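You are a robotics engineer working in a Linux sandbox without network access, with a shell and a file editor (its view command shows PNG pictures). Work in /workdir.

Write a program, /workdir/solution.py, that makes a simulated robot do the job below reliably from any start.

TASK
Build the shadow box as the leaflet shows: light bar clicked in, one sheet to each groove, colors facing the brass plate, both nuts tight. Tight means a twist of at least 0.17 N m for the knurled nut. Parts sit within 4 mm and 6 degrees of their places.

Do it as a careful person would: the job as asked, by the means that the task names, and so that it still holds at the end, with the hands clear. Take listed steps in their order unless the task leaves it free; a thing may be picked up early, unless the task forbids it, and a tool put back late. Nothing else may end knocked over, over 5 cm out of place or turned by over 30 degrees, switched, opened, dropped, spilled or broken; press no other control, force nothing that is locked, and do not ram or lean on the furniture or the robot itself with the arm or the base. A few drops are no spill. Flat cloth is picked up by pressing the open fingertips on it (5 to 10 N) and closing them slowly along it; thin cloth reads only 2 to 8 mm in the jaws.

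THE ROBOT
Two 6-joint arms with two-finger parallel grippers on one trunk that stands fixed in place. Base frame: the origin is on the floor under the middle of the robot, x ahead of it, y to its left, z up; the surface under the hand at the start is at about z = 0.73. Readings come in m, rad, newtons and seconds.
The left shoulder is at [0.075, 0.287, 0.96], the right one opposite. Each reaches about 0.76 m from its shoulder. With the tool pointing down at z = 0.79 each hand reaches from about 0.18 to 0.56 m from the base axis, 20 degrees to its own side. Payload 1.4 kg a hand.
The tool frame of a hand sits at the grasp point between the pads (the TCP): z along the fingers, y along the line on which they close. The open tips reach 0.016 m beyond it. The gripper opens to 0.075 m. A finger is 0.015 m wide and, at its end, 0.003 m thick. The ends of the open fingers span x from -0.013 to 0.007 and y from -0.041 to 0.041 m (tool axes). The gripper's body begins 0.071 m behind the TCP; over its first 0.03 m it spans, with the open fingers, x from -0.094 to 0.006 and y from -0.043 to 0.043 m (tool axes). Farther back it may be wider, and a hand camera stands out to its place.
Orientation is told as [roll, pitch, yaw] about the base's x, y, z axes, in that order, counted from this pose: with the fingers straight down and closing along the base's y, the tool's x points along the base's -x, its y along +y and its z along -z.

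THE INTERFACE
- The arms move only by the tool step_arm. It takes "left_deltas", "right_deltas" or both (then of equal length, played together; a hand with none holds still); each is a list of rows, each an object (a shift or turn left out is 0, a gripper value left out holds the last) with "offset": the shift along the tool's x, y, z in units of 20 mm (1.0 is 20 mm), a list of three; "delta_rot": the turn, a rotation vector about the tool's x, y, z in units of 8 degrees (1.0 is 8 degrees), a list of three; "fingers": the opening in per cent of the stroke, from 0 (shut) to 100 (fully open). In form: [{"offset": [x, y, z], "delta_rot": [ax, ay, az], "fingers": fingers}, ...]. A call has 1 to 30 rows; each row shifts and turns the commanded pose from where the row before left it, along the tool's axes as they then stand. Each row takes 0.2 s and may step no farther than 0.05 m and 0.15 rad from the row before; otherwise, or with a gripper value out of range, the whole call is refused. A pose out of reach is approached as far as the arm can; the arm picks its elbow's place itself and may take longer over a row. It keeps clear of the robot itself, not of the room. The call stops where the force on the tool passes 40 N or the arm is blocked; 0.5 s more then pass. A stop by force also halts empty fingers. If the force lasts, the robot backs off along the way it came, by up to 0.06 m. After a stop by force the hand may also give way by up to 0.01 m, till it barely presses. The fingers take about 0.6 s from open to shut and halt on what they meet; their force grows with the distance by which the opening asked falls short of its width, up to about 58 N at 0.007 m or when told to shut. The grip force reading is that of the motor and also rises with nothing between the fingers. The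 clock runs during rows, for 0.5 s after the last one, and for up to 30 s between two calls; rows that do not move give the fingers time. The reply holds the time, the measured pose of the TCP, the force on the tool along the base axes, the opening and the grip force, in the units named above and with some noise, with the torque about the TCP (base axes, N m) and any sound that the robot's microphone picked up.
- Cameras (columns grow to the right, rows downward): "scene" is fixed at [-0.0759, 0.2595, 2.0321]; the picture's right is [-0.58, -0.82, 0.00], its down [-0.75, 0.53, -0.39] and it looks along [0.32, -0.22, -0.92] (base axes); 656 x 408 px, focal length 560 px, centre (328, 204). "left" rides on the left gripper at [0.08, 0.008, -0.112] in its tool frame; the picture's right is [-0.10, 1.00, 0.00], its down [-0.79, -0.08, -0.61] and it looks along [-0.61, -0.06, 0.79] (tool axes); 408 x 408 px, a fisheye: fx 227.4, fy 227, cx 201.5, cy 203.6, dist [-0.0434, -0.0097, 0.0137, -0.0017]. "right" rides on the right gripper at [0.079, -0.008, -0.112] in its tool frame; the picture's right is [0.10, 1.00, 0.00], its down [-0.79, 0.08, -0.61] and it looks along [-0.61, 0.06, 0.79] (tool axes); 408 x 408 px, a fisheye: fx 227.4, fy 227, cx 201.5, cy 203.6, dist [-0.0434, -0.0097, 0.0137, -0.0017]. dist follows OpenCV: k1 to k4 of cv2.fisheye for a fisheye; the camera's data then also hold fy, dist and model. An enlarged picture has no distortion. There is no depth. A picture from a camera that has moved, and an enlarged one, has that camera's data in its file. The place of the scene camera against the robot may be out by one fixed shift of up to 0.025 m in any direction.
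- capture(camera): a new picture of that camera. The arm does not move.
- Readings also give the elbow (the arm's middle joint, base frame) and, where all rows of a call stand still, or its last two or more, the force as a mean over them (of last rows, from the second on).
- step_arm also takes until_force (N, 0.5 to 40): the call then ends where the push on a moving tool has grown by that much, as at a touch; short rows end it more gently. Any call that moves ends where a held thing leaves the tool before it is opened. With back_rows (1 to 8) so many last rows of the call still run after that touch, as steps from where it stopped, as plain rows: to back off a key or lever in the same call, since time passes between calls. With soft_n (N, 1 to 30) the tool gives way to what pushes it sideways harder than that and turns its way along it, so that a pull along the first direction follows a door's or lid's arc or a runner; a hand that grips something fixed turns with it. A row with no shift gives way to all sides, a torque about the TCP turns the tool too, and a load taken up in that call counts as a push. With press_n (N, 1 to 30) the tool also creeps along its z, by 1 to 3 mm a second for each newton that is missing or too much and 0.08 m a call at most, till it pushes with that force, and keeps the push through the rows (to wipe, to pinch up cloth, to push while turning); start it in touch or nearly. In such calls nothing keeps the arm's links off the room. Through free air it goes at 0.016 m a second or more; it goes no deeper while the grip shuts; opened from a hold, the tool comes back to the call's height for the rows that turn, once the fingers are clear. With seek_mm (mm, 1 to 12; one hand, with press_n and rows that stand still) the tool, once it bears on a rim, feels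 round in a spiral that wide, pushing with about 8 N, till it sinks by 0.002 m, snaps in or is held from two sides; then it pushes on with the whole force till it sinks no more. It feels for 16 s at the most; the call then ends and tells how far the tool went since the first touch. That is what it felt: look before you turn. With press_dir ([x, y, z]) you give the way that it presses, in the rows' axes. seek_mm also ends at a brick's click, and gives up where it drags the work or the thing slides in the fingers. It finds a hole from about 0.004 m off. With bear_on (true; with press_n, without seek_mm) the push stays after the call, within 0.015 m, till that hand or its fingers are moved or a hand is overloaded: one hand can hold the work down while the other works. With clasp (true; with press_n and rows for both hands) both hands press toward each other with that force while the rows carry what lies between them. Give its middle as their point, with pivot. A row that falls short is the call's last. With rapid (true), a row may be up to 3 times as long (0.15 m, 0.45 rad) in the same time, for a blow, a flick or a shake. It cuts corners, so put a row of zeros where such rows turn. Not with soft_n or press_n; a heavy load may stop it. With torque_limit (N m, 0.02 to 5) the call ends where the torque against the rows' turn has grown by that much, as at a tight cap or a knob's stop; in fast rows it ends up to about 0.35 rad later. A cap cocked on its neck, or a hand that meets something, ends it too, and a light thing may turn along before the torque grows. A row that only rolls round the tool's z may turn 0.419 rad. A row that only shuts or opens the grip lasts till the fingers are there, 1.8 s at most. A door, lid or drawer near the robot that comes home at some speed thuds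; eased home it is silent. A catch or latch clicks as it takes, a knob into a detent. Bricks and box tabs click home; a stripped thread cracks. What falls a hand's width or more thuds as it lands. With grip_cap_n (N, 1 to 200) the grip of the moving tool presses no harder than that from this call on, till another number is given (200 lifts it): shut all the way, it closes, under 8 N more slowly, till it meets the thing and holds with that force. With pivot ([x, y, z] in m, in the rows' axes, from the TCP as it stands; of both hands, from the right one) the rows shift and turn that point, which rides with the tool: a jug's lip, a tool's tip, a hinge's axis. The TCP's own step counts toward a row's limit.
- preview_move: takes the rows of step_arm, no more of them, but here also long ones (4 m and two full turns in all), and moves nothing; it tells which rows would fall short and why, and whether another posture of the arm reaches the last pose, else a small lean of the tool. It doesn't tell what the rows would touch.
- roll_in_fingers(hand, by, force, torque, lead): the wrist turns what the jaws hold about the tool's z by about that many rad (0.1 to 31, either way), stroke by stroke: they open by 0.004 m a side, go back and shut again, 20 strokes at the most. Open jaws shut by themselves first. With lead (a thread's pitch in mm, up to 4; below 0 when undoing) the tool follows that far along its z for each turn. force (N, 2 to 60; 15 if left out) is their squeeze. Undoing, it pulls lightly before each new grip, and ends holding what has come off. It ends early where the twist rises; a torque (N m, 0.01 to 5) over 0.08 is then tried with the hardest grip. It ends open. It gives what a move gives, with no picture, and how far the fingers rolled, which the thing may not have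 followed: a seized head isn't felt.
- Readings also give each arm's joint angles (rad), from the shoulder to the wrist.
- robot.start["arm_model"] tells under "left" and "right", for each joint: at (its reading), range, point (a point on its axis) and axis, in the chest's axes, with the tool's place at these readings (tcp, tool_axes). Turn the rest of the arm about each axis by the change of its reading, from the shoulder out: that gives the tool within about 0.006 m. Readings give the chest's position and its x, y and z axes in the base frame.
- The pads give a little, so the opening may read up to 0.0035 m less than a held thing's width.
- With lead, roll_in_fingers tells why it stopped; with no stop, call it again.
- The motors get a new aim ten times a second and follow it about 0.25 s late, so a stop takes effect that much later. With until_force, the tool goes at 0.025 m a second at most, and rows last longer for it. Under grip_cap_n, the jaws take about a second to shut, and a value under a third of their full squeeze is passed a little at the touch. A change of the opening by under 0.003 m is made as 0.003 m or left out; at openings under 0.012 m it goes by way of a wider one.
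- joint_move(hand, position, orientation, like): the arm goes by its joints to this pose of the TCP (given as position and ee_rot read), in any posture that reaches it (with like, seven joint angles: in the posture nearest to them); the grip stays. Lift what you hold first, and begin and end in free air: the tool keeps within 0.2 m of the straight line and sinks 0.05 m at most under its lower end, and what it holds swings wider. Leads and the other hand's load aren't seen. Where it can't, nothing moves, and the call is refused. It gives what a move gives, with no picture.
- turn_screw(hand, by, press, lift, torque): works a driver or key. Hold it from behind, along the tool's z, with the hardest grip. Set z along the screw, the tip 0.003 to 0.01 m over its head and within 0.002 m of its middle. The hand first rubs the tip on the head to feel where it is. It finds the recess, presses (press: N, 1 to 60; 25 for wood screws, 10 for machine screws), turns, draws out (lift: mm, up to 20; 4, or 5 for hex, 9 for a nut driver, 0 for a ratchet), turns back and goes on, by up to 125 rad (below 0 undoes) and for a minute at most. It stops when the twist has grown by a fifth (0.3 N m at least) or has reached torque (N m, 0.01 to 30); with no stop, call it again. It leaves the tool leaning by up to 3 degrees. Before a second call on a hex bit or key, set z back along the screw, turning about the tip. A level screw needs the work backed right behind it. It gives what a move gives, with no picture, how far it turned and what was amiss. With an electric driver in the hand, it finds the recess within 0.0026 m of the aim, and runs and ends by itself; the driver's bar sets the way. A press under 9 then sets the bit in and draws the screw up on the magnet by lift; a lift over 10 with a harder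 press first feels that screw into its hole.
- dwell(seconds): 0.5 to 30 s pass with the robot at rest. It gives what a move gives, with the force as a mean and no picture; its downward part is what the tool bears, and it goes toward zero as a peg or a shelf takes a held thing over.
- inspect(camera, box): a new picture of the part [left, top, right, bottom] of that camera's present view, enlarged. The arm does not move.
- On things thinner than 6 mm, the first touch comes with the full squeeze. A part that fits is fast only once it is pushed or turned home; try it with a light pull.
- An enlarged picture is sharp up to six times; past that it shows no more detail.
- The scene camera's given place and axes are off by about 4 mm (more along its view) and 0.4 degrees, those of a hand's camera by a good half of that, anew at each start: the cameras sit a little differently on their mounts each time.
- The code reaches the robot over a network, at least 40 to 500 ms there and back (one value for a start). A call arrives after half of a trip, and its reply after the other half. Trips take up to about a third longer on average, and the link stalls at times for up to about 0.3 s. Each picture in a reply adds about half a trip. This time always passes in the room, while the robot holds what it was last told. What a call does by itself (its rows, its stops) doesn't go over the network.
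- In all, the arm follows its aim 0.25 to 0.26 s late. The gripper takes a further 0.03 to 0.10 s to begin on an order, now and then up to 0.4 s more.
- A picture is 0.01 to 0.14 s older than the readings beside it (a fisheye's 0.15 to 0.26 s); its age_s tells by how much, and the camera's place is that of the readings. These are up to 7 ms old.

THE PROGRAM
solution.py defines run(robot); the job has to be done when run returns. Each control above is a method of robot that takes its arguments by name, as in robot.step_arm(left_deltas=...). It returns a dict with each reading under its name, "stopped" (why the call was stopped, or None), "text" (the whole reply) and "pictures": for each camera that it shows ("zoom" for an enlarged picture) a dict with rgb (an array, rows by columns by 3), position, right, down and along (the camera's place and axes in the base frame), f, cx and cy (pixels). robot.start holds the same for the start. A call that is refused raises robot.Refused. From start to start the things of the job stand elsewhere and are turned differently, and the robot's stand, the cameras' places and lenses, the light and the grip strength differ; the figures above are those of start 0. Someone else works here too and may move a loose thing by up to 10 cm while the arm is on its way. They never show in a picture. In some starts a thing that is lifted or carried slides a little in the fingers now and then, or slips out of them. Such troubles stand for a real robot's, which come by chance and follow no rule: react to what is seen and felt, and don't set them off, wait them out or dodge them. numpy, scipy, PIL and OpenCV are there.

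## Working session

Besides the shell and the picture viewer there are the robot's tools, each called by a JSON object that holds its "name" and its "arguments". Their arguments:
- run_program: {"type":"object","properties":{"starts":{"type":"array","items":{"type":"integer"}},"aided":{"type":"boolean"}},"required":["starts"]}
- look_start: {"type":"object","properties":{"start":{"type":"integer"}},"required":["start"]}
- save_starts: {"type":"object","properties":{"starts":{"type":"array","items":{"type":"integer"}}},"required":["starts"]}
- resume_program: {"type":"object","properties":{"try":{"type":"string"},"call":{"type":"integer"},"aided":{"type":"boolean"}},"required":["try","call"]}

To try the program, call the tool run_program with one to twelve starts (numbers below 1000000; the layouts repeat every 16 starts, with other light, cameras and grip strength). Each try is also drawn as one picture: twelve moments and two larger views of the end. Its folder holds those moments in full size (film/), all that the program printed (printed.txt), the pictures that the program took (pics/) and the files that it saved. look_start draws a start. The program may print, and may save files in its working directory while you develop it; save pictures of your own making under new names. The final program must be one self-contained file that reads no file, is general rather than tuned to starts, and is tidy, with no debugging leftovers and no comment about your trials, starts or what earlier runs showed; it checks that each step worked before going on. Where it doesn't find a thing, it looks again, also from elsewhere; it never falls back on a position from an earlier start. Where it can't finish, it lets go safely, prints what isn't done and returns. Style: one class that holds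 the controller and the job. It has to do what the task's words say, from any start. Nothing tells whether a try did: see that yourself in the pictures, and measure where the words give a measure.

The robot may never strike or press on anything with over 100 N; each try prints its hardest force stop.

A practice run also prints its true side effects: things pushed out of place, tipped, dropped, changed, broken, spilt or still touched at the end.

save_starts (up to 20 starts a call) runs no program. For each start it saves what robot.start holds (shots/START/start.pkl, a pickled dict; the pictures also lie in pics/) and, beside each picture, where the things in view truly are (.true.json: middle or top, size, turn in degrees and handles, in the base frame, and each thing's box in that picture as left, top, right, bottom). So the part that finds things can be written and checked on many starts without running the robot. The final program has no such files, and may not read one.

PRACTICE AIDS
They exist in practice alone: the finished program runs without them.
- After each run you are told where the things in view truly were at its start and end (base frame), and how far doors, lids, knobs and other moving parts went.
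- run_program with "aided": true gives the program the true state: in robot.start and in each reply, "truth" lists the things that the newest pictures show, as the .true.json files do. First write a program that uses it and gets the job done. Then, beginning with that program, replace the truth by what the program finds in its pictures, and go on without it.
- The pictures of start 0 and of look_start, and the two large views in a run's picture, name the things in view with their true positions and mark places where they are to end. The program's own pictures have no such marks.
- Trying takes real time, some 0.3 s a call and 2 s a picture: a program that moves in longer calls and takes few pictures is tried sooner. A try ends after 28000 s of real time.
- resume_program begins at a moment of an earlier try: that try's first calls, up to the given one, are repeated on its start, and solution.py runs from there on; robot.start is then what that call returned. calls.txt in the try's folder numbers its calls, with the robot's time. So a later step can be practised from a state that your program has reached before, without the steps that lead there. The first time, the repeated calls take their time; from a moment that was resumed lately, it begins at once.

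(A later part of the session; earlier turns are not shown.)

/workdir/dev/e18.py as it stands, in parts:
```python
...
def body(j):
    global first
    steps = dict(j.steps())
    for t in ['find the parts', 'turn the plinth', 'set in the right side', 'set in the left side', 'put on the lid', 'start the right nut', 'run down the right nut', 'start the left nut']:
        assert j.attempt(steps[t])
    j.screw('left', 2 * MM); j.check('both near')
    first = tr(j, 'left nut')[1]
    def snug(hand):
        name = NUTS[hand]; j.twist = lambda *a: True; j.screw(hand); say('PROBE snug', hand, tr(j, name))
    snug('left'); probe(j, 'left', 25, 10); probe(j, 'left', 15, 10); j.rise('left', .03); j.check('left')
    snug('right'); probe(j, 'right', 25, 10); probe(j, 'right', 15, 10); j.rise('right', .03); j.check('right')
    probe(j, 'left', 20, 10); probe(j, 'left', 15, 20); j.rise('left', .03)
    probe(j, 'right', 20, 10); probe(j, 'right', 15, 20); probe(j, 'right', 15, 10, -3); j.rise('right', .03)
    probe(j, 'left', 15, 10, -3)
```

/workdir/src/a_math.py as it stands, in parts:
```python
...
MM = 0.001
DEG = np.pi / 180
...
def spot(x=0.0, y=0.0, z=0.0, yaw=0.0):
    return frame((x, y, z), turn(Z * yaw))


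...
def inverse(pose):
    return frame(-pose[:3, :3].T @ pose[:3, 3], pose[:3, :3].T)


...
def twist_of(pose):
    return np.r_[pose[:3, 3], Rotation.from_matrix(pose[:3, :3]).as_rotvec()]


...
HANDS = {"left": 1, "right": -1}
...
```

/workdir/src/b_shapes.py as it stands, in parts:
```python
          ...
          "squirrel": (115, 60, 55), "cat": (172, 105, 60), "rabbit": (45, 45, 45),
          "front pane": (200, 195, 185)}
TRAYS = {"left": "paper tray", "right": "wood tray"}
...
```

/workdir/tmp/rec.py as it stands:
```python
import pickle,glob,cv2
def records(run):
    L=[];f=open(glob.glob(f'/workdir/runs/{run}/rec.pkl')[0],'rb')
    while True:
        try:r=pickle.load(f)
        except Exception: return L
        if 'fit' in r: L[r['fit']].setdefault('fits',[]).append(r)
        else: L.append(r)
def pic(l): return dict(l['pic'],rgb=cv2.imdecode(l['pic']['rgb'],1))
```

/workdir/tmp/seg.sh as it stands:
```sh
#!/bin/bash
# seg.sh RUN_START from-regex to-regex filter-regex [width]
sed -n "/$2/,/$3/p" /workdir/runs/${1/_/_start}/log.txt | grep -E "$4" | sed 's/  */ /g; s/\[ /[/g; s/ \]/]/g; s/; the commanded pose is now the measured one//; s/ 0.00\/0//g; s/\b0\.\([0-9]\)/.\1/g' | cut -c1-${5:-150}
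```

View /workdir/tmp/m.png

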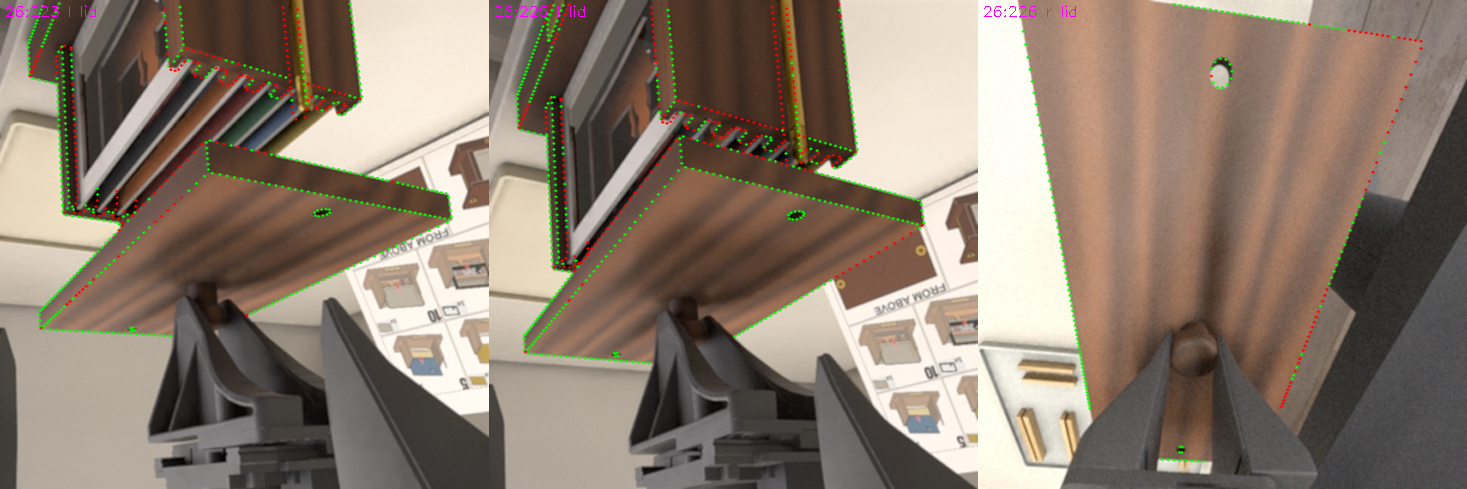

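```bash
cd /workdir && cat tmp/t3.py | head -40; tmp/seg.sh 039_26 '== slide in the rabbit' '== slide in the front' '^!!|see|rel' 200 | sed 's/ plinth \[/ p[/; s/front pane/fp/' | cut -c1-175 | head -40
```

```text
import sys;sys.path.insert(0,'tmp')
from feas import *
from rec import *
def job_for(run): return ShadowBoxJob(SimpleNamespace(start=pickle.load(open('/workdir/shots/%d/start.pkl'%(int(run.split('start')[1])%16),'rb'))))
def back(j,l):
    p=restore(j,dict(l,pic=pic(l)));j.furniture=l['state']['furniture'];return p
if __name__=='__main__':
  ims=[]
  for run in ('028_start22','028_start18','027_start9'):
    L=records(run);j=job_for(run);best=[]
    for i,l in enumerate(L):
        if 'plinth' not in l['state']['parts'] or l['tag']=='parts': continue
        p=back(j,l);P=j.where('plinth');c=j.camera(l['cam'])[0]
        pts=carry(P,[(x*MM,-.062,.013) for x in(-20,20)]);px=project(p,carry(inverse(c),pts))
        if in_picture(p,px).all(): best.append((-unit(c[:3,3]-pts[0])@P[:3,1],i))
    i=max(best)[1];print(run,max(best));p=back(j,L[i]);ims.append(rectify(j,p,j.where('plinth'),X,Z,(-70,70),(-4,30),(0,-62,0),ppm=6,g=1))
  cv2.imwrite('tmp/m.png',vcat(ims))
 see[201] right q0.73/.67 n200 s0.7 fp [2.6 -1.3 -.3] [-.22 .01 -.15] 
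 see[202] right q0.70/.77 n201 s1.3 fp [2.9 .5 .5] [.15 -.23 -.47] 
 see[203] left q0.73/.71/.69/.61 n481 s1.5 fp [-.8 -.9 .2] [.01 -.44 -.16]; p[1.5 -1.5 .9] [.03 -.07 -.23] .83/240 .74/14 .24/39 .70/188
 rel [.5 .3 149.2] [.1 -.19 -.04]
 see[204] right q0.55/.57/.55/.65 n461 s2.2 fp [1.7 -.2 -.5] [-.06 -.39 .16]; p[.7 -.4 -2.] [.2 -.91 .07] .75/142 .47/30 .50/160 .78/129
 rel [4.2 1.1 150.8] [-.16 .32 .06]
 see[205] left q0.53/.64/.60/.68 n597 s1.7 fp [1. .6 -1.3] [.17 -.32 -.03]; p[3.7 1. .2] [.2 -.25 .43] .79/234 .64/76 .39/102 .71/185
 rel [-4. .7 120.9] [.02 -0. -.31]
 see[206] right q0.59/.63/.64/.63 n469 s1.0 fp [.1 -0. -.4] [.03 -.1 .04]; p[-.2 -.1 -.1] [.05 -.1 .11] .78/142 .38/41 .47/175 .80/111
 rel [-3.5 .9 120.7] [0. 0. -.38]
 see[207] left q0.60/.60/.61/.60 n704 s0.6 fp [.6 .5 1.4] [-.02 -.02 .01]; p[.6 .9 .4] [.06 -.06 -.02] .83/124 .73/304 .15/164 .74/112
 rel [-3.3 -.5 4.5] [.18 .36 -.09]
 see[208] right q0.63/.65/.66/.65 n468 s1.2 fp [.9 -.1 -.3] [-.03 -.23 .02]; p[1.5 -.4 -0.] [-.04 -.2 .06] .83/105 .87/60 .25/106 .72/197
 rel [-3.8 -.3 4.2] [.2 .34 -.13]
 see[209] left q0.59/.59/.59/.59 n752 s0.5 fp [.2 0. -.2] [-.03 -.03 .04]; p[.2 .2 -.2] [.01 .02 .02] .80/102 .74/303 .13/167 .66/180
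 rel [0. -.1 -0.] [-.04 -.05 .02]
 see[210] right q0.62/.67/.70/.68 n638 s2.4 fp [-1.9 .9 7.6] [.26 1.22 -.14]; p[-2.2 .6 1.7] [-.1 .82 -.4] .92/155 .84/115 .38/175 .73/193
 rel [.2 .1 5.8] [.31 .35 .29]
!! fp: the front pane is not in its place @fit_sheet>leave>confirm
 ?? model off: fp [14. 5. -5.] cat [14. 4. 1.] squirrel [14. 4. 1.] lid [14. 4. -0.] p[14. 4. -0.] right nut [15. 5. -0.] back board [13. 6. 1.] moon [14. 5. 1.] rabbit [14. 3
 see[211] right q0.84 n180 s0.9 fp [2.6 -.5 2.5] [-.05 -.03 -.01] 
 see[212] right q0.83 n161 s1.3 fp [.1 1.3 .3] [-.02 -.03 -.16] 
 see[213] left q0.52/.53/.56/.54/.71 n470 s2.8 fp [-5.6 .4 -8.9] [.29 -.89 -.09]; p[1. .1 .1] [.08 -.19 -.15] .79/248 .67/9 .19/42 .72/171
 rel [-7. -.4 139.8] [.24 -.66 .1]
 see[214] right q0.59/.64/.61/.66 n435 s1.8 fp [1.3 -.3 -.8] [-.07 -.19 -0.]; p[.5 -.7 -1.6] [.03 -.46 -.01] .74/128 .50/36 .52/161 .81/110
 rel [-4.9 .1 140.7] [.13 -.39 .11]
 see[215] left q0.63/.64/.62/.67 n584 s2.0 fp [-.6 -1.8 -1.8] [-.16 -.24 -.14]; p[.6 -.6 .4] [.03 .08 -.26] .78/244 .57/58 .43/99 .70/183
 rel [-2.5 -2.2 121.2] [-.31 -.3 -.09]
 see[216] right q0.61/.62/.61/.62/.57/.56/.57/.57/.52/.49/.39/.51 n478 s1.7 fp [-.3 .7 .4] [.25 -.04 .13]; p[-.2 1.3 .5] [.19 -.06 .15] .67/132 .52/35 .48/189 .81/122
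 rel [-2.5 -2.4 121.3] [-.24 -.28 -.11]
 see[217] left q0.59/.59/.58/.59 n709 s2.1 fp [-.3 2.3 1.4] [.27 .03 0.]; p[-0. .6 0.] [.04 -.02 .2] .82/92 .73/313 .15/164 .65/140
 rel [-1.6 -.2 1.4] [.36 .04 -.1]
 see[218] right q0.67/.70/.71/.70 n476 s1.8 fp [-1.4 -.2 .8] [-.13 .72 .02]; p[-2. -.3 .9] [-.1 .67 -.03] .89/82 .83/80 .47/121 .74/193
 rel [-1.3 -.1 1.2] [.33 .1 -.04]
 see[219] left q0.58/.58/.59/.58 n775 s0.6 fp [.2 .3 -.1] [.01 -.07 -.01]; p[.2 -0. -.3] [-.02 .01 -.06] .78/96 .78/319 .13/166 .57/194
 rel [0. .3 .2] [.03 -.08 .05]
 see[220] right q0.65/.67/.68/.67 n611 s1.1 fp [.6 .9 .2] [.28 -.09 -.07]; p[.6 .9 .2] [.13 -.09 -.08] .92/127 .81/101 .47/194 .67/189
 rel [-0. .4 .3] [.18 -.07 .05]
```

```bash
cd /workdir && cat > tmp/sd.py <<'E'
import sys;sys.path.insert(0,'tmp')
from t3 import *
for s in sys.argv[1:]:
    L=records(s.replace('_','_start'));print('--',s);last=None
    for i,l in enumerate(L):
        P=l['state']['parts']
        if P['left side'][2]!='plinth' or P['right side'][2]!='plinth' or l['tag']==last: continue
        last=l['tag']
        if last not in('back board','moon','cat','front pane','lid','right nut'): continue
        T=[(t['tilt'],) for t in l['truth'] if 'side' in t['name']]
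        print(i,last[:5],*[np.round(twist_of(inverse(spot(-78.25*MM*sd,0,8*MM,np.pi/2*(1-sd)))@P[h+' side'][1])/np.repeat([MM,DEG],3),1)[[0,1,2,4]] for h,sd in HANDS.items()],[t[0] for t in T],end=' ')
        f=max(l.get('fits',[{'q':0}]),key=lambda f:f['q']);print()
E
python3 tmp/sd.py 039_26 039_23 039_37 039_29 | sed 's/  */ /g'; python3 tmp/w.py 2 1.6 039_26=207,219
```

```text
-- 039_26
127 back [ 0. 0. -0. -0.] [-0. 0.1 0.1 -0.1] [0, 0] 
137 moon [ 0.2 -0.4 0. -2.2] [ 0.1 -0.2 -0.1 0. ] [0, 0] 
169 cat [-0.2 -0.5 -0.4 -1.5] [ 0.2 -0.1 0. -0. ] [0, 0] 
201 front [-0.2 -0.4 -0.4 -1.3] [ 0.2 -0. 0. -0. ] [0, 0] 
221 lid [-0.1 -0.4 -0.5 -1.2] [ 0.2 -0. 0. 0. ] [0] 
-- 039_23
132 back [-0. -0. 0. -0.] [0. 0.2 0.2 0.1] [0, 0] 
146 moon [-0.1 -0.2 0.3 0.2] [ 0.3 0.1 0.1 -0. ] [0, 0] 
208 cat [ 0.2 -0.1 0.5 0. ] [ 0.5 0.3 0.3 -0.1] [0, 0] 
224 front [ 0.2 -0.1 0.4 0. ] [ 0.5 0.2 0.3 -0.1] [0, 0] 
234 lid [ 0.2 -0.1 0.4 0. ] [ 0.5 0.2 0.3 -0.1] [0, 0] 
-- 039_37
87 back [0. 0. 0. 0.] [-0.1 -0.1 -0.1 -2.2] [0, 0] 
99 moon [ 0.1 -0.1 -0.3 -0.4] [-0.5 0.1 -0.3 -1.8] [0, 0] 
-- 039_29
106 back [ 0. -0. -0. 0.] [ 0. -0.1 -0.1 0.1] [0, 0] 
116 moon [ 0.3 -0. 0.1 0.2] [ 0.1 -0.2 0.2 -0. ] [0, 0] 
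142 cat [0.5 0.1 0.4 0. ] [ 0.3 -0.1 0.3 -0.1] [0, 0] 
154 front [0.6 0.1 0.3 0. ] [ 0.3 -0.1 0.3 -0.1] [0, 0] 
164 lid [0.6 0.1 0.3 0. ] [ 0.3 -0.1 0.3 -0.1] [0, 0] 
174 right [0.6 0.1 0.3 0. ] [ 0.3 -0.1 0.3 -0.1] [0, 0] 
```

View /workdir/tmp/m.png

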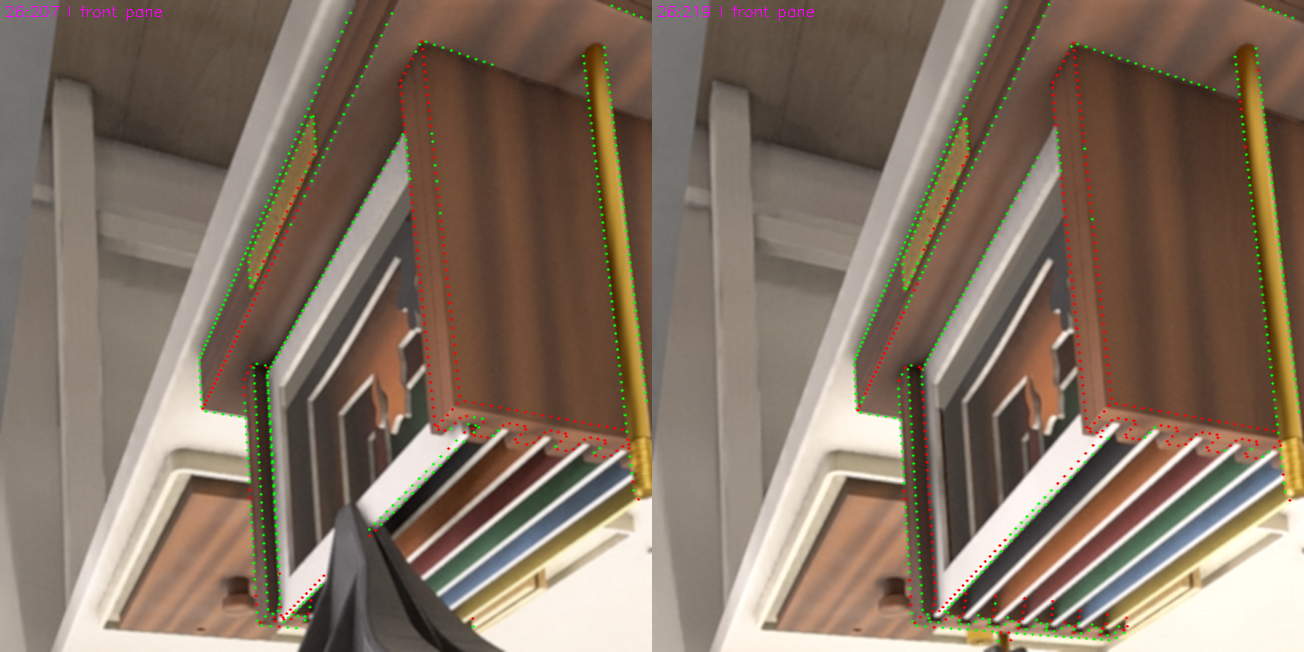

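```bash
cd /workdir && wc -l src/*.py && cat src/a_math.py src/b_shapes.py
```

```text
  201 src/a_math.py
  159 src/b_shapes.py
  143 src/c_vision.py
  338 src/d_filter.py
   98 src/e_motion.py
  140 src/f_plan.py
  202 src/g_find.py
  149 src/h_hold.py
  112 src/i_seat.py
  195 src/j_steps.py
   58 src/k_main.py
 1795 total
"""Builds the shadow box with two arms and their hand cameras.

The arms' readings are several degrees off, so the program keeps a model of the scene: the
shape of every part, where it stands and how each arm errs. A Kalman filter fits that model
to the edges in each picture, and every move is aimed through it.
"""
from contextlib import suppress
from functools import lru_cache, partial
from itertools import chain as linked, islice, product, repeat
from types import SimpleNamespace

import cv2
import numpy as np
from scipy.optimize import linear_sum_assignment
from scipy.sparse.csgraph import dijkstra
from scipy.spatial import ConvexHull
from scipy.spatial.distance import cdist
from scipy.spatial.transform import Rotation

MM = 0.001
DEG = np.pi / 180
X, Y, Z = np.eye(3)
COMPASS = np.array([X, Y, -X, -Y])


# ---------------------------------------------------------------- rigid motions

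def turn(vector):
    return cv2.Rodrigues(np.asarray(vector, float))[0]


def frame(position=(0, 0, 0), rotation=None):
    pose = np.eye(4)
    pose[:3, 3] = position
    if rotation is not None:
        pose[:3, :3] = rotation
    return pose


def spot(x=0.0, y=0.0, z=0.0, yaw=0.0):
    return frame((x, y, z), turn(Z * yaw))


def spin(vector):
    return frame(rotation=turn(vector))


def inverse(pose):
    return frame(-pose[:3, :3].T @ pose[:3, 3], pose[:3, :3].T)


def carry(pose, points):
    return np.asarray(points) @ pose[:3, :3].T + pose[:3, 3]


def nudge(twist):
    return frame(twist[:3], turn(twist[3:]))


def twist_of(pose):
    return np.r_[pose[:3, 3], Rotation.from_matrix(pose[:3, :3]).as_rotvec()]


def adjoint(pose):
    """Maps a small motion in a frame's own axes to the same motion about the base origin."""
    rotation, matrix = pose[:3, :3], np.zeros((6, 6))
    matrix[:3, :3] = matrix[3:, 3:] = rotation
    matrix[:3, 3:] = np.cross(pose[:3, 3], rotation.T).T
    return matrix


def between(first, second, share):
    step = twist_of(inverse(first) @ second)
    return first @ nudge(step * share)


def lifted(pose, height):
    return spot(z=height) @ pose


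def heading(pose):
    return np.arctan2(pose[1, 0], pose[0, 0])


def wrap(angle):
    return (angle + np.pi) % (2 * np.pi) - np.pi


def fan(yaw, width):
    """Directions about a given one (all in degrees), the nearest first."""
    return yaw + np.array(sorted(range(-width, width + 1, 15), key=abs))


def unit(vectors):
    return vectors / (np.linalg.norm(vectors, axis=-1, keepdims=True) + 1e-12)


def outside(points, low, high):
    """Distance from a box, below zero within it."""
    gaps = np.maximum(low - points, points - high)
    return np.sqrt((gaps.clip(0) ** 2).sum(-1)) + gaps.max(-1).clip(None, 0)


# ---------------------------------------------------------------- the arms

HANDS = {"left": 1, "right": -1}
OTHER = {"left": "right", "right": "left"}
TIP = np.array([0.0, 0.0, 0.016])
DOWN = np.diag([-1.0, 1.0, -1.0])
SHOULDER = np.array([0.06, 0.3, 0.96])
SHOULDER_OUT, UPPER_ARM, WRIST = 0.02, 0.264, 0.074
FOREARM, ELBOW_BEND = np.hypot(0.245, 0.06), np.arctan2(0.06, 0.245)
TCP_FROM_WRIST = np.array([0.044, 0.0, 0.1663])
JOINT_LOW = np.array([-2.583, -1.536, ELBOW_BEND + 0.15, -1.536, 0.035, -2.059])
JOINT_HIGH = np.array([3.019, 2.059, 3.054, 1.536, 3.107, 2.059])
LINK_MASS = np.array([1.2, 1.0, 0.4, 0.4, 0.7])
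STIFFNESS = np.array([80, 80, 80, 10, 10, 10])
FRICTION = np.array([0.004, 0.0005, 0.002, 0.0065, 0.007, 0.006])
FRICTION_PER_TORQUE = np.array([0, 0.0017, 0.0017, 0, 0, 0])


def pointing(yaw=0.0, tilt=0.0, lean=0.0):
    """Tool axes: fingers down, tilted away from the camera's side, leant, then turned."""
    return turn(Z * yaw) @ turn(X * lean) @ turn(-Y * tilt) @ DOWN


def pinch(point, *angles):
    """The tool's pose with its fingertips at a point (millimetres)."""
    return frame(np.array(point) * MM, pointing(*angles)) @ frame(-TIP)


def shoulder(hand):
    return SHOULDER * [1, HANDS[hand], 1]


def chain(hand, joints):
    """A point on each joint's axis, the axes, and the tool's pose."""
    side = HANDS[hand]
    base = turn(-Z * side * joints[0])
    out, across = base[:, 0], base[:, 1]
    fore = joints[1] + joints[2] - ELBOW_BEND
    wrist = base @ turn(Y * (joints[1:4].sum() - np.pi))
    tool = wrist @ turn(X * side * (joints[4] - np.pi / 2)) @ turn(Z * side * joints[5]) @ DOWN
    links = [shoulder(hand), SHOULDER_OUT * out,
             UPPER_ARM * (np.sin(joints[1]) * out + np.cos(joints[1]) * Z),
             FOREARM * (np.sin(fore) * out + np.cos(fore) * Z), -WRIST * wrist[:, 2], np.zeros(3)]
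    points = np.cumsum(links, axis=0)
    axes = np.array([-side * Z, across, across, across, side * wrist[:, 0], -side * tool[:, 2]])
    return points, axes, frame(points[5] + tool @ TCP_FROM_WRIST, tool)


def solve(hand, pose):
    """Joint angles for a tool pose; past full stretch the elbow's angle tells by how much."""
    side = HANDS[hand]
    centre = carry(pose, -TCP_FROM_WRIST) - shoulder(hand)
    azimuth = np.arctan2(centre[1], centre[0])
    m = turn(-Z * azimuth) @ pose[:3, :3] @ DOWN
    pitch, swing = np.arctan2(m[0, 2], m[2, 2]), -np.arcsin(np.clip(m[1, 2], -1, 1))
    out = np.hypot(centre[0], centre[1]) - SHOULDER_OUT + WRIST * np.sin(pitch)
    up = centre[2] + WRIST * np.cos(pitch)
    cosine = (out ** 2 + up ** 2 - UPPER_ARM ** 2 - FOREARM ** 2) / (2 * UPPER_ARM * FOREARM)
    elbow = np.arccos(max(cosine, -1)) if cosine <= 1 else 1 - cosine
    lift = np.arctan2(out, up) - np.arctan2(FOREARM * np.sin(elbow),
                                            UPPER_ARM + FOREARM * np.cos(elbow))
    elbow += ELBOW_BEND
    return np.array([-side * azimuth, lift, elbow, pitch + np.pi - lift - elbow,
                     side * swing + np.pi / 2, side * np.arctan2(m[1, 0], m[1, 1])])


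def arm_points(hand, joints):
    points = chain(hand, joints)[0]
    return np.linspace(points[1:4], points[2:5], 6)[1:].reshape(-1, 3)


def joint_room(joints):
    """Angle left to the nearest joint limit; below zero the posture is out of reach."""
    room = np.minimum(joints - JOINT_LOW, JOINT_HIGH - joints)
    room[2] /= 2
    return room.min()


def gravity_torques(points, axes, tool):
    centres = np.array([(points[1] + points[2]) / 2, (points[2] + points[3]) / 2, points[4],
                        points[4], carry(tool, [-0.04, 0, -0.1])])
    masses = 9.8 * LINK_MASS * (np.arange(1, 6) >= np.arange(6)[:, None])
    moments = masses @ centres - masses.sum(1)[:, None] * points
    return axes[:, 1] * moments[:, 0] - axes[:, 0] * moments[:, 1]


def screws(hand, joints):
    """How each joint shifts and turns the tool."""
    points, axes, tool = chain(hand, joints)
    return np.c_[np.cross(axes, tool[:3, 3] - points), axes].T


def lag_terms(hand, joints, way):
    """How far joints lag their aim: by friction, the aim's offset, own weight and the load."""
    torques, motions = gravity_torques(*chain(hand, joints)), screws(hand, joints)
    friction = np.diag(way * (FRICTION + FRICTION_PER_TORQUE * abs(torques)))
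    offset = np.linalg.solve(motions.T @ motions + 1e-4 * np.eye(6), motions.T)
    return np.c_[friction, offset, np.diag(torques / STIFFNESS)[:, 1:3], motions[2] / STIFFNESS]


# ---------------------------------------------------------------- shapes (millimetres)

def solid(points, tone=0, edges=True):
    """A convex piece. Its tone tells if its outline is darker (-1) than what lies behind."""
    hull = ConvexHull(np.array(points, float) * MM, qhull_options="Qt")
    piece = SimpleNamespace(hulls=[hull], edges=[])
    for face, other in enumerate(hull.neighbors if edges else []):
        for k in np.flatnonzero(other > face):
            first, second = hull.equations[face, :3], hull.equations[other[k], :3]
            if first @ second < 0.9999:
                ends = hull.points[np.delete(hull.simplices[face], k)]
                piece.edges.append([*ends.ravel(), *first, *second, first @ second > 0.85, tone])
    return piece


def block(xs, ys, zs, **kind):
    return solid(list(product(xs, ys, zs)), **kind)


def ring(x, y, z, radius, count=24):
    angles = np.arange(count) * 2 * np.pi / count
    return [(x + radius * np.cos(a), y + radius * np.sin(a), z) for a in angles]


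def rod(x, y, radius, low, high, count=24, **kind):
    return solid(ring(x, y, low, radius, count) + ring(x, y, high, radius, count), **kind)


def lines(points, normal, closed=True):
    """Edges that lie in a face: the rim of a slot, the border of a print."""
    points = np.array(points, float) * MM
    pairs = list(zip(points, np.roll(points, -1, axis=0)))[:None if closed else -1]
    return SimpleNamespace(hulls=[], edges=[[*a, *b, *normal, *normal, False, 0] for a, b in pairs])


def rectangle(xs, ys, z):
    return lines([(xs[0], ys[0], z), (xs[1], ys[0], z), (xs[1], ys[1], z), (xs[0], ys[1], z)], Z)


def skin(hulls, spacing=9 * MM):
    """Points spread over the faces of convex pieces."""
    points = []
    for a, b, c in np.vstack([hull.points[hull.simplices] for hull in hulls]):
        count = int(1.5 * np.linalg.norm([b - a, c - b, a - c], axis=1).max() / spacing) + 1
        i, j = np.triu_indices(count + 1)
        points.append(a + np.outer(j, b - a) / count + np.outer(i, c - b) / count)
    points = np.vstack(points)
    spaced = points[np.unique(np.round(points / spacing), axis=0, return_index=True)[1]]
    return np.vstack([spaced] + [hull.points[hull.vertices] for hull in hulls])


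def shape(*pieces, width=0, colour=None, fallen=()):
    """Edges to be seen, planes that hide, boxes to keep clear of, and the ways it may rest."""
    hulls = [hull for piece in pieces for hull in piece.hulls]
    return SimpleNamespace(edges=np.array([e for piece in pieces for e in piece.edges], float),
                           planes=[np.unique(hull.equations.round(7), axis=0) for hull in hulls],
                           boxes=np.array([(hull.min_bound, hull.max_bound) for hull in hulls]),
                           corners=np.vstack([hull.points[hull.vertices] for hull in hulls]),
                           skin=skin(hulls), width=width * MM, colour=colour,
                           rests=[np.eye(4), *fallen])


def both(size):
    return -size, size


def plinth_shape():
    pieces = [block(both(112), both(62), (0, 26), tone=-1), rectangle(both(60.4), (30.45, 39.55), 26),
              lines([(x, -62.6, z) for x, z in ((-35, 6), (35, 6), (35, 20), (-35, 20))], -Y)]
    for s in both(1):
        pieces += [rectangle((s * 71, s * 85.5), both(50.25), 26), 
                   solid([p for z, r in ((25, 3), (164.5, 3), (167, 1.5)) for p in ring(s * 99, 0, z, r, 16)])]
    return shape(*pieces, width=22.5, colour=WALNUT)


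def side_shape():
    body = block(both(7), both(50), (0, 132), tone=-1)
    body.edges = [e for e in body.edges if min(e[0], e[3]) < 0 or min(e[2], e[5]) < MM]
    teeth, grooves = [(7, -50, 132)], []
    for y in np.arange(-3, 4) * 14:
        teeth += [(7, y - 3.8, 132), (-1, y - 3.8, 132), (-1, y + 3.8, 132), (7, y + 3.8, 132)]
        wall = [(3.8, 132), (1.75, 123), (1.75, 17)]
        grooves.append(lines([(7, y - w, z) for w, z in wall] + [(7, y + w, z) for w, z in wall[::-1]],
                             X, closed=False))
    return shape(body, *grooves, lines(teeth + [(7, 50, 132)], Z, closed=False), width=14,
                 colour=WALNUT)


def bar_shape():
    places = (np.arange(8) - 3.5) * 14.3
    lamps = [rectangle((x - 2.63, x + 2.63), both(2.63), 18.2) for x in places]
    return shape(block(both(60), both(4.3), (0, 18)), *lamps, width=8.6, colour=WHITE,
                 fallen=[frame((0, 9 * MM, 4.3 * MM), turn(X * np.pi / 2))])


def lid_shape():
    holes = [lines(ring(x, 0, 12, 3.5, 12), Z) for x in both(99)]
    return shape(block(both(112), both(62), (0, 12), tone=-1), rod(0, 0, 11, 24, 36, edges=False),
                 *holes, width=22, colour=WALNUT)


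def nut_shape():
    return shape(rod(0, 0, 11.2, 4, 14), rod(0, 0, 6.5, 0, 5, 12), lines(ring(0, 0, 14, 3.3, 12), Z),
                 width=22.4, colour=BRASS)


def tray_shape(sheet_racks, side_racks=()):
    pieces = []
    for s in both(1):
        for inset in (0, 3.8):
            pieces += [lines([(s * (130 - inset), y, 12) for y in both(152)], Z, closed=False),
                       lines([(x, s * (160 - inset), 12) for x in both(122)], Z, closed=False)]
        pieces += [block((s * 130, s * 126), both(160), (0, 12), edges=False),
                   block(both(130), (s * 160, s * 156), (0, 12), edges=False)]
        pieces += [block((x - 55, x + 55), (y + s * 1.8, y + s * 8.2), (5, 24)) for x, y in sheet_racks]
        pieces += [block((x + s * 8, x + s * 14.3), (y - 35, y + 35), (5, 21)) for x, y in side_racks]
    return shape(block(both(126), both(156), (0, 5), edges=False), *pieces, width=3.8)


@lru_cache(maxsize=None)
def hand_shape(gap):
    """Fingers, rails, motor and camera in the tool frame, for an opening in millimetres."""
    pieces = [block((-95, 8), both(44), (-95, -62), edges=False),
              rod(-44, 0, 30, -200, -93, 8, edges=False),
              block((-14, 72), both(13), (-127, -116), edges=False)]
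    sections = [(16, -4.5, 3), (-10, -30, 8), (-32, -52, 19), (-53, -97, 31), (-68, -97, 31)]
    for s, pair in product(both(1), zip(sections, sections[1:])):
        pieces.append(solid([(x, s * (gap / 2 + y), z) for z, back, thick in pair
                             for x in (back, 7) for y in (0, thick)], edges=False))
    for s, ends in product(both(1), FINGER_OUTLINE):
        pieces.append(lines([(x, s * (gap / 2 + y), z) for x, y, z in ends], X, closed=False))
    form = shape(*pieces, block((72, 104), both(20), (-137, -105), edges=False))
    form.planes.pop()
    return form


FINGER_OUTLINE = [((7, 1, 15.1), (7, 2.6, 15.1)), ((7, 3.35, 12), (7, 6, -3)),
                  ((-4.1, 0, 16), (-19.9, 0, -3))]
WALNUT, BRASS, WHITE = (108, 79, 65), (220, 190, 80), (300, 295, 270)
PAPER_RACKS = [(-38, y) for y in (-124, -62, 0, 62, 124)]
SIDE_RACKS = [(95, -75), (95, 75)]
WOOD_RACKS = [(0, 78), (0, 128)]
PLINTH, SIDE, BAR, LID, NUT = plinth_shape(), side_shape(), bar_shape(), lid_shape(), nut_shape()
SHEET = shape(block(both(76.4), both(1.2), (0, 112)), width=2.4)
SHEET_BORDER = MM * np.array([(x, -1.2, z) for x in range(-70, 71, 10) for z in range(67, 108, 10)
                              if abs(x) == 70 or z == 107])
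# The sheets with their colours, in the order of their grooves from the back.
SHEETS = {"back board": (190, 160, 55), "moon": (105, 135, 165), "fir": (75, 118, 85),
          "squirrel": (115, 60, 55), "cat": (172, 105, 60), "rabbit": (45, 45, 45),
          "front pane": (200, 195, 185)}
TRAYS = {"left": "paper tray", "right": "wood tray"}
RACKED = {"left": list(SHEETS)[1:-1], "right": ["back board", "front pane"]}
NUTS = {"left": "left nut", "right": "right nut"}
BASES = ["paper tray", "wood tray", "plinth"]
LOOSE = {"lid": LID, "light bar": BAR, "right nut": NUT, "left nut": NUT}
PAPER_TRAY, WOOD_TRAY = tray_shape(PAPER_RACKS, SIDE_RACKS), tray_shape(WOOD_RACKS)
TABLE, TRAY_FLOOR, LID_TOP, SHELF_FRONT = 0.73, 5 * MM, 152 * MM, 0.16
```

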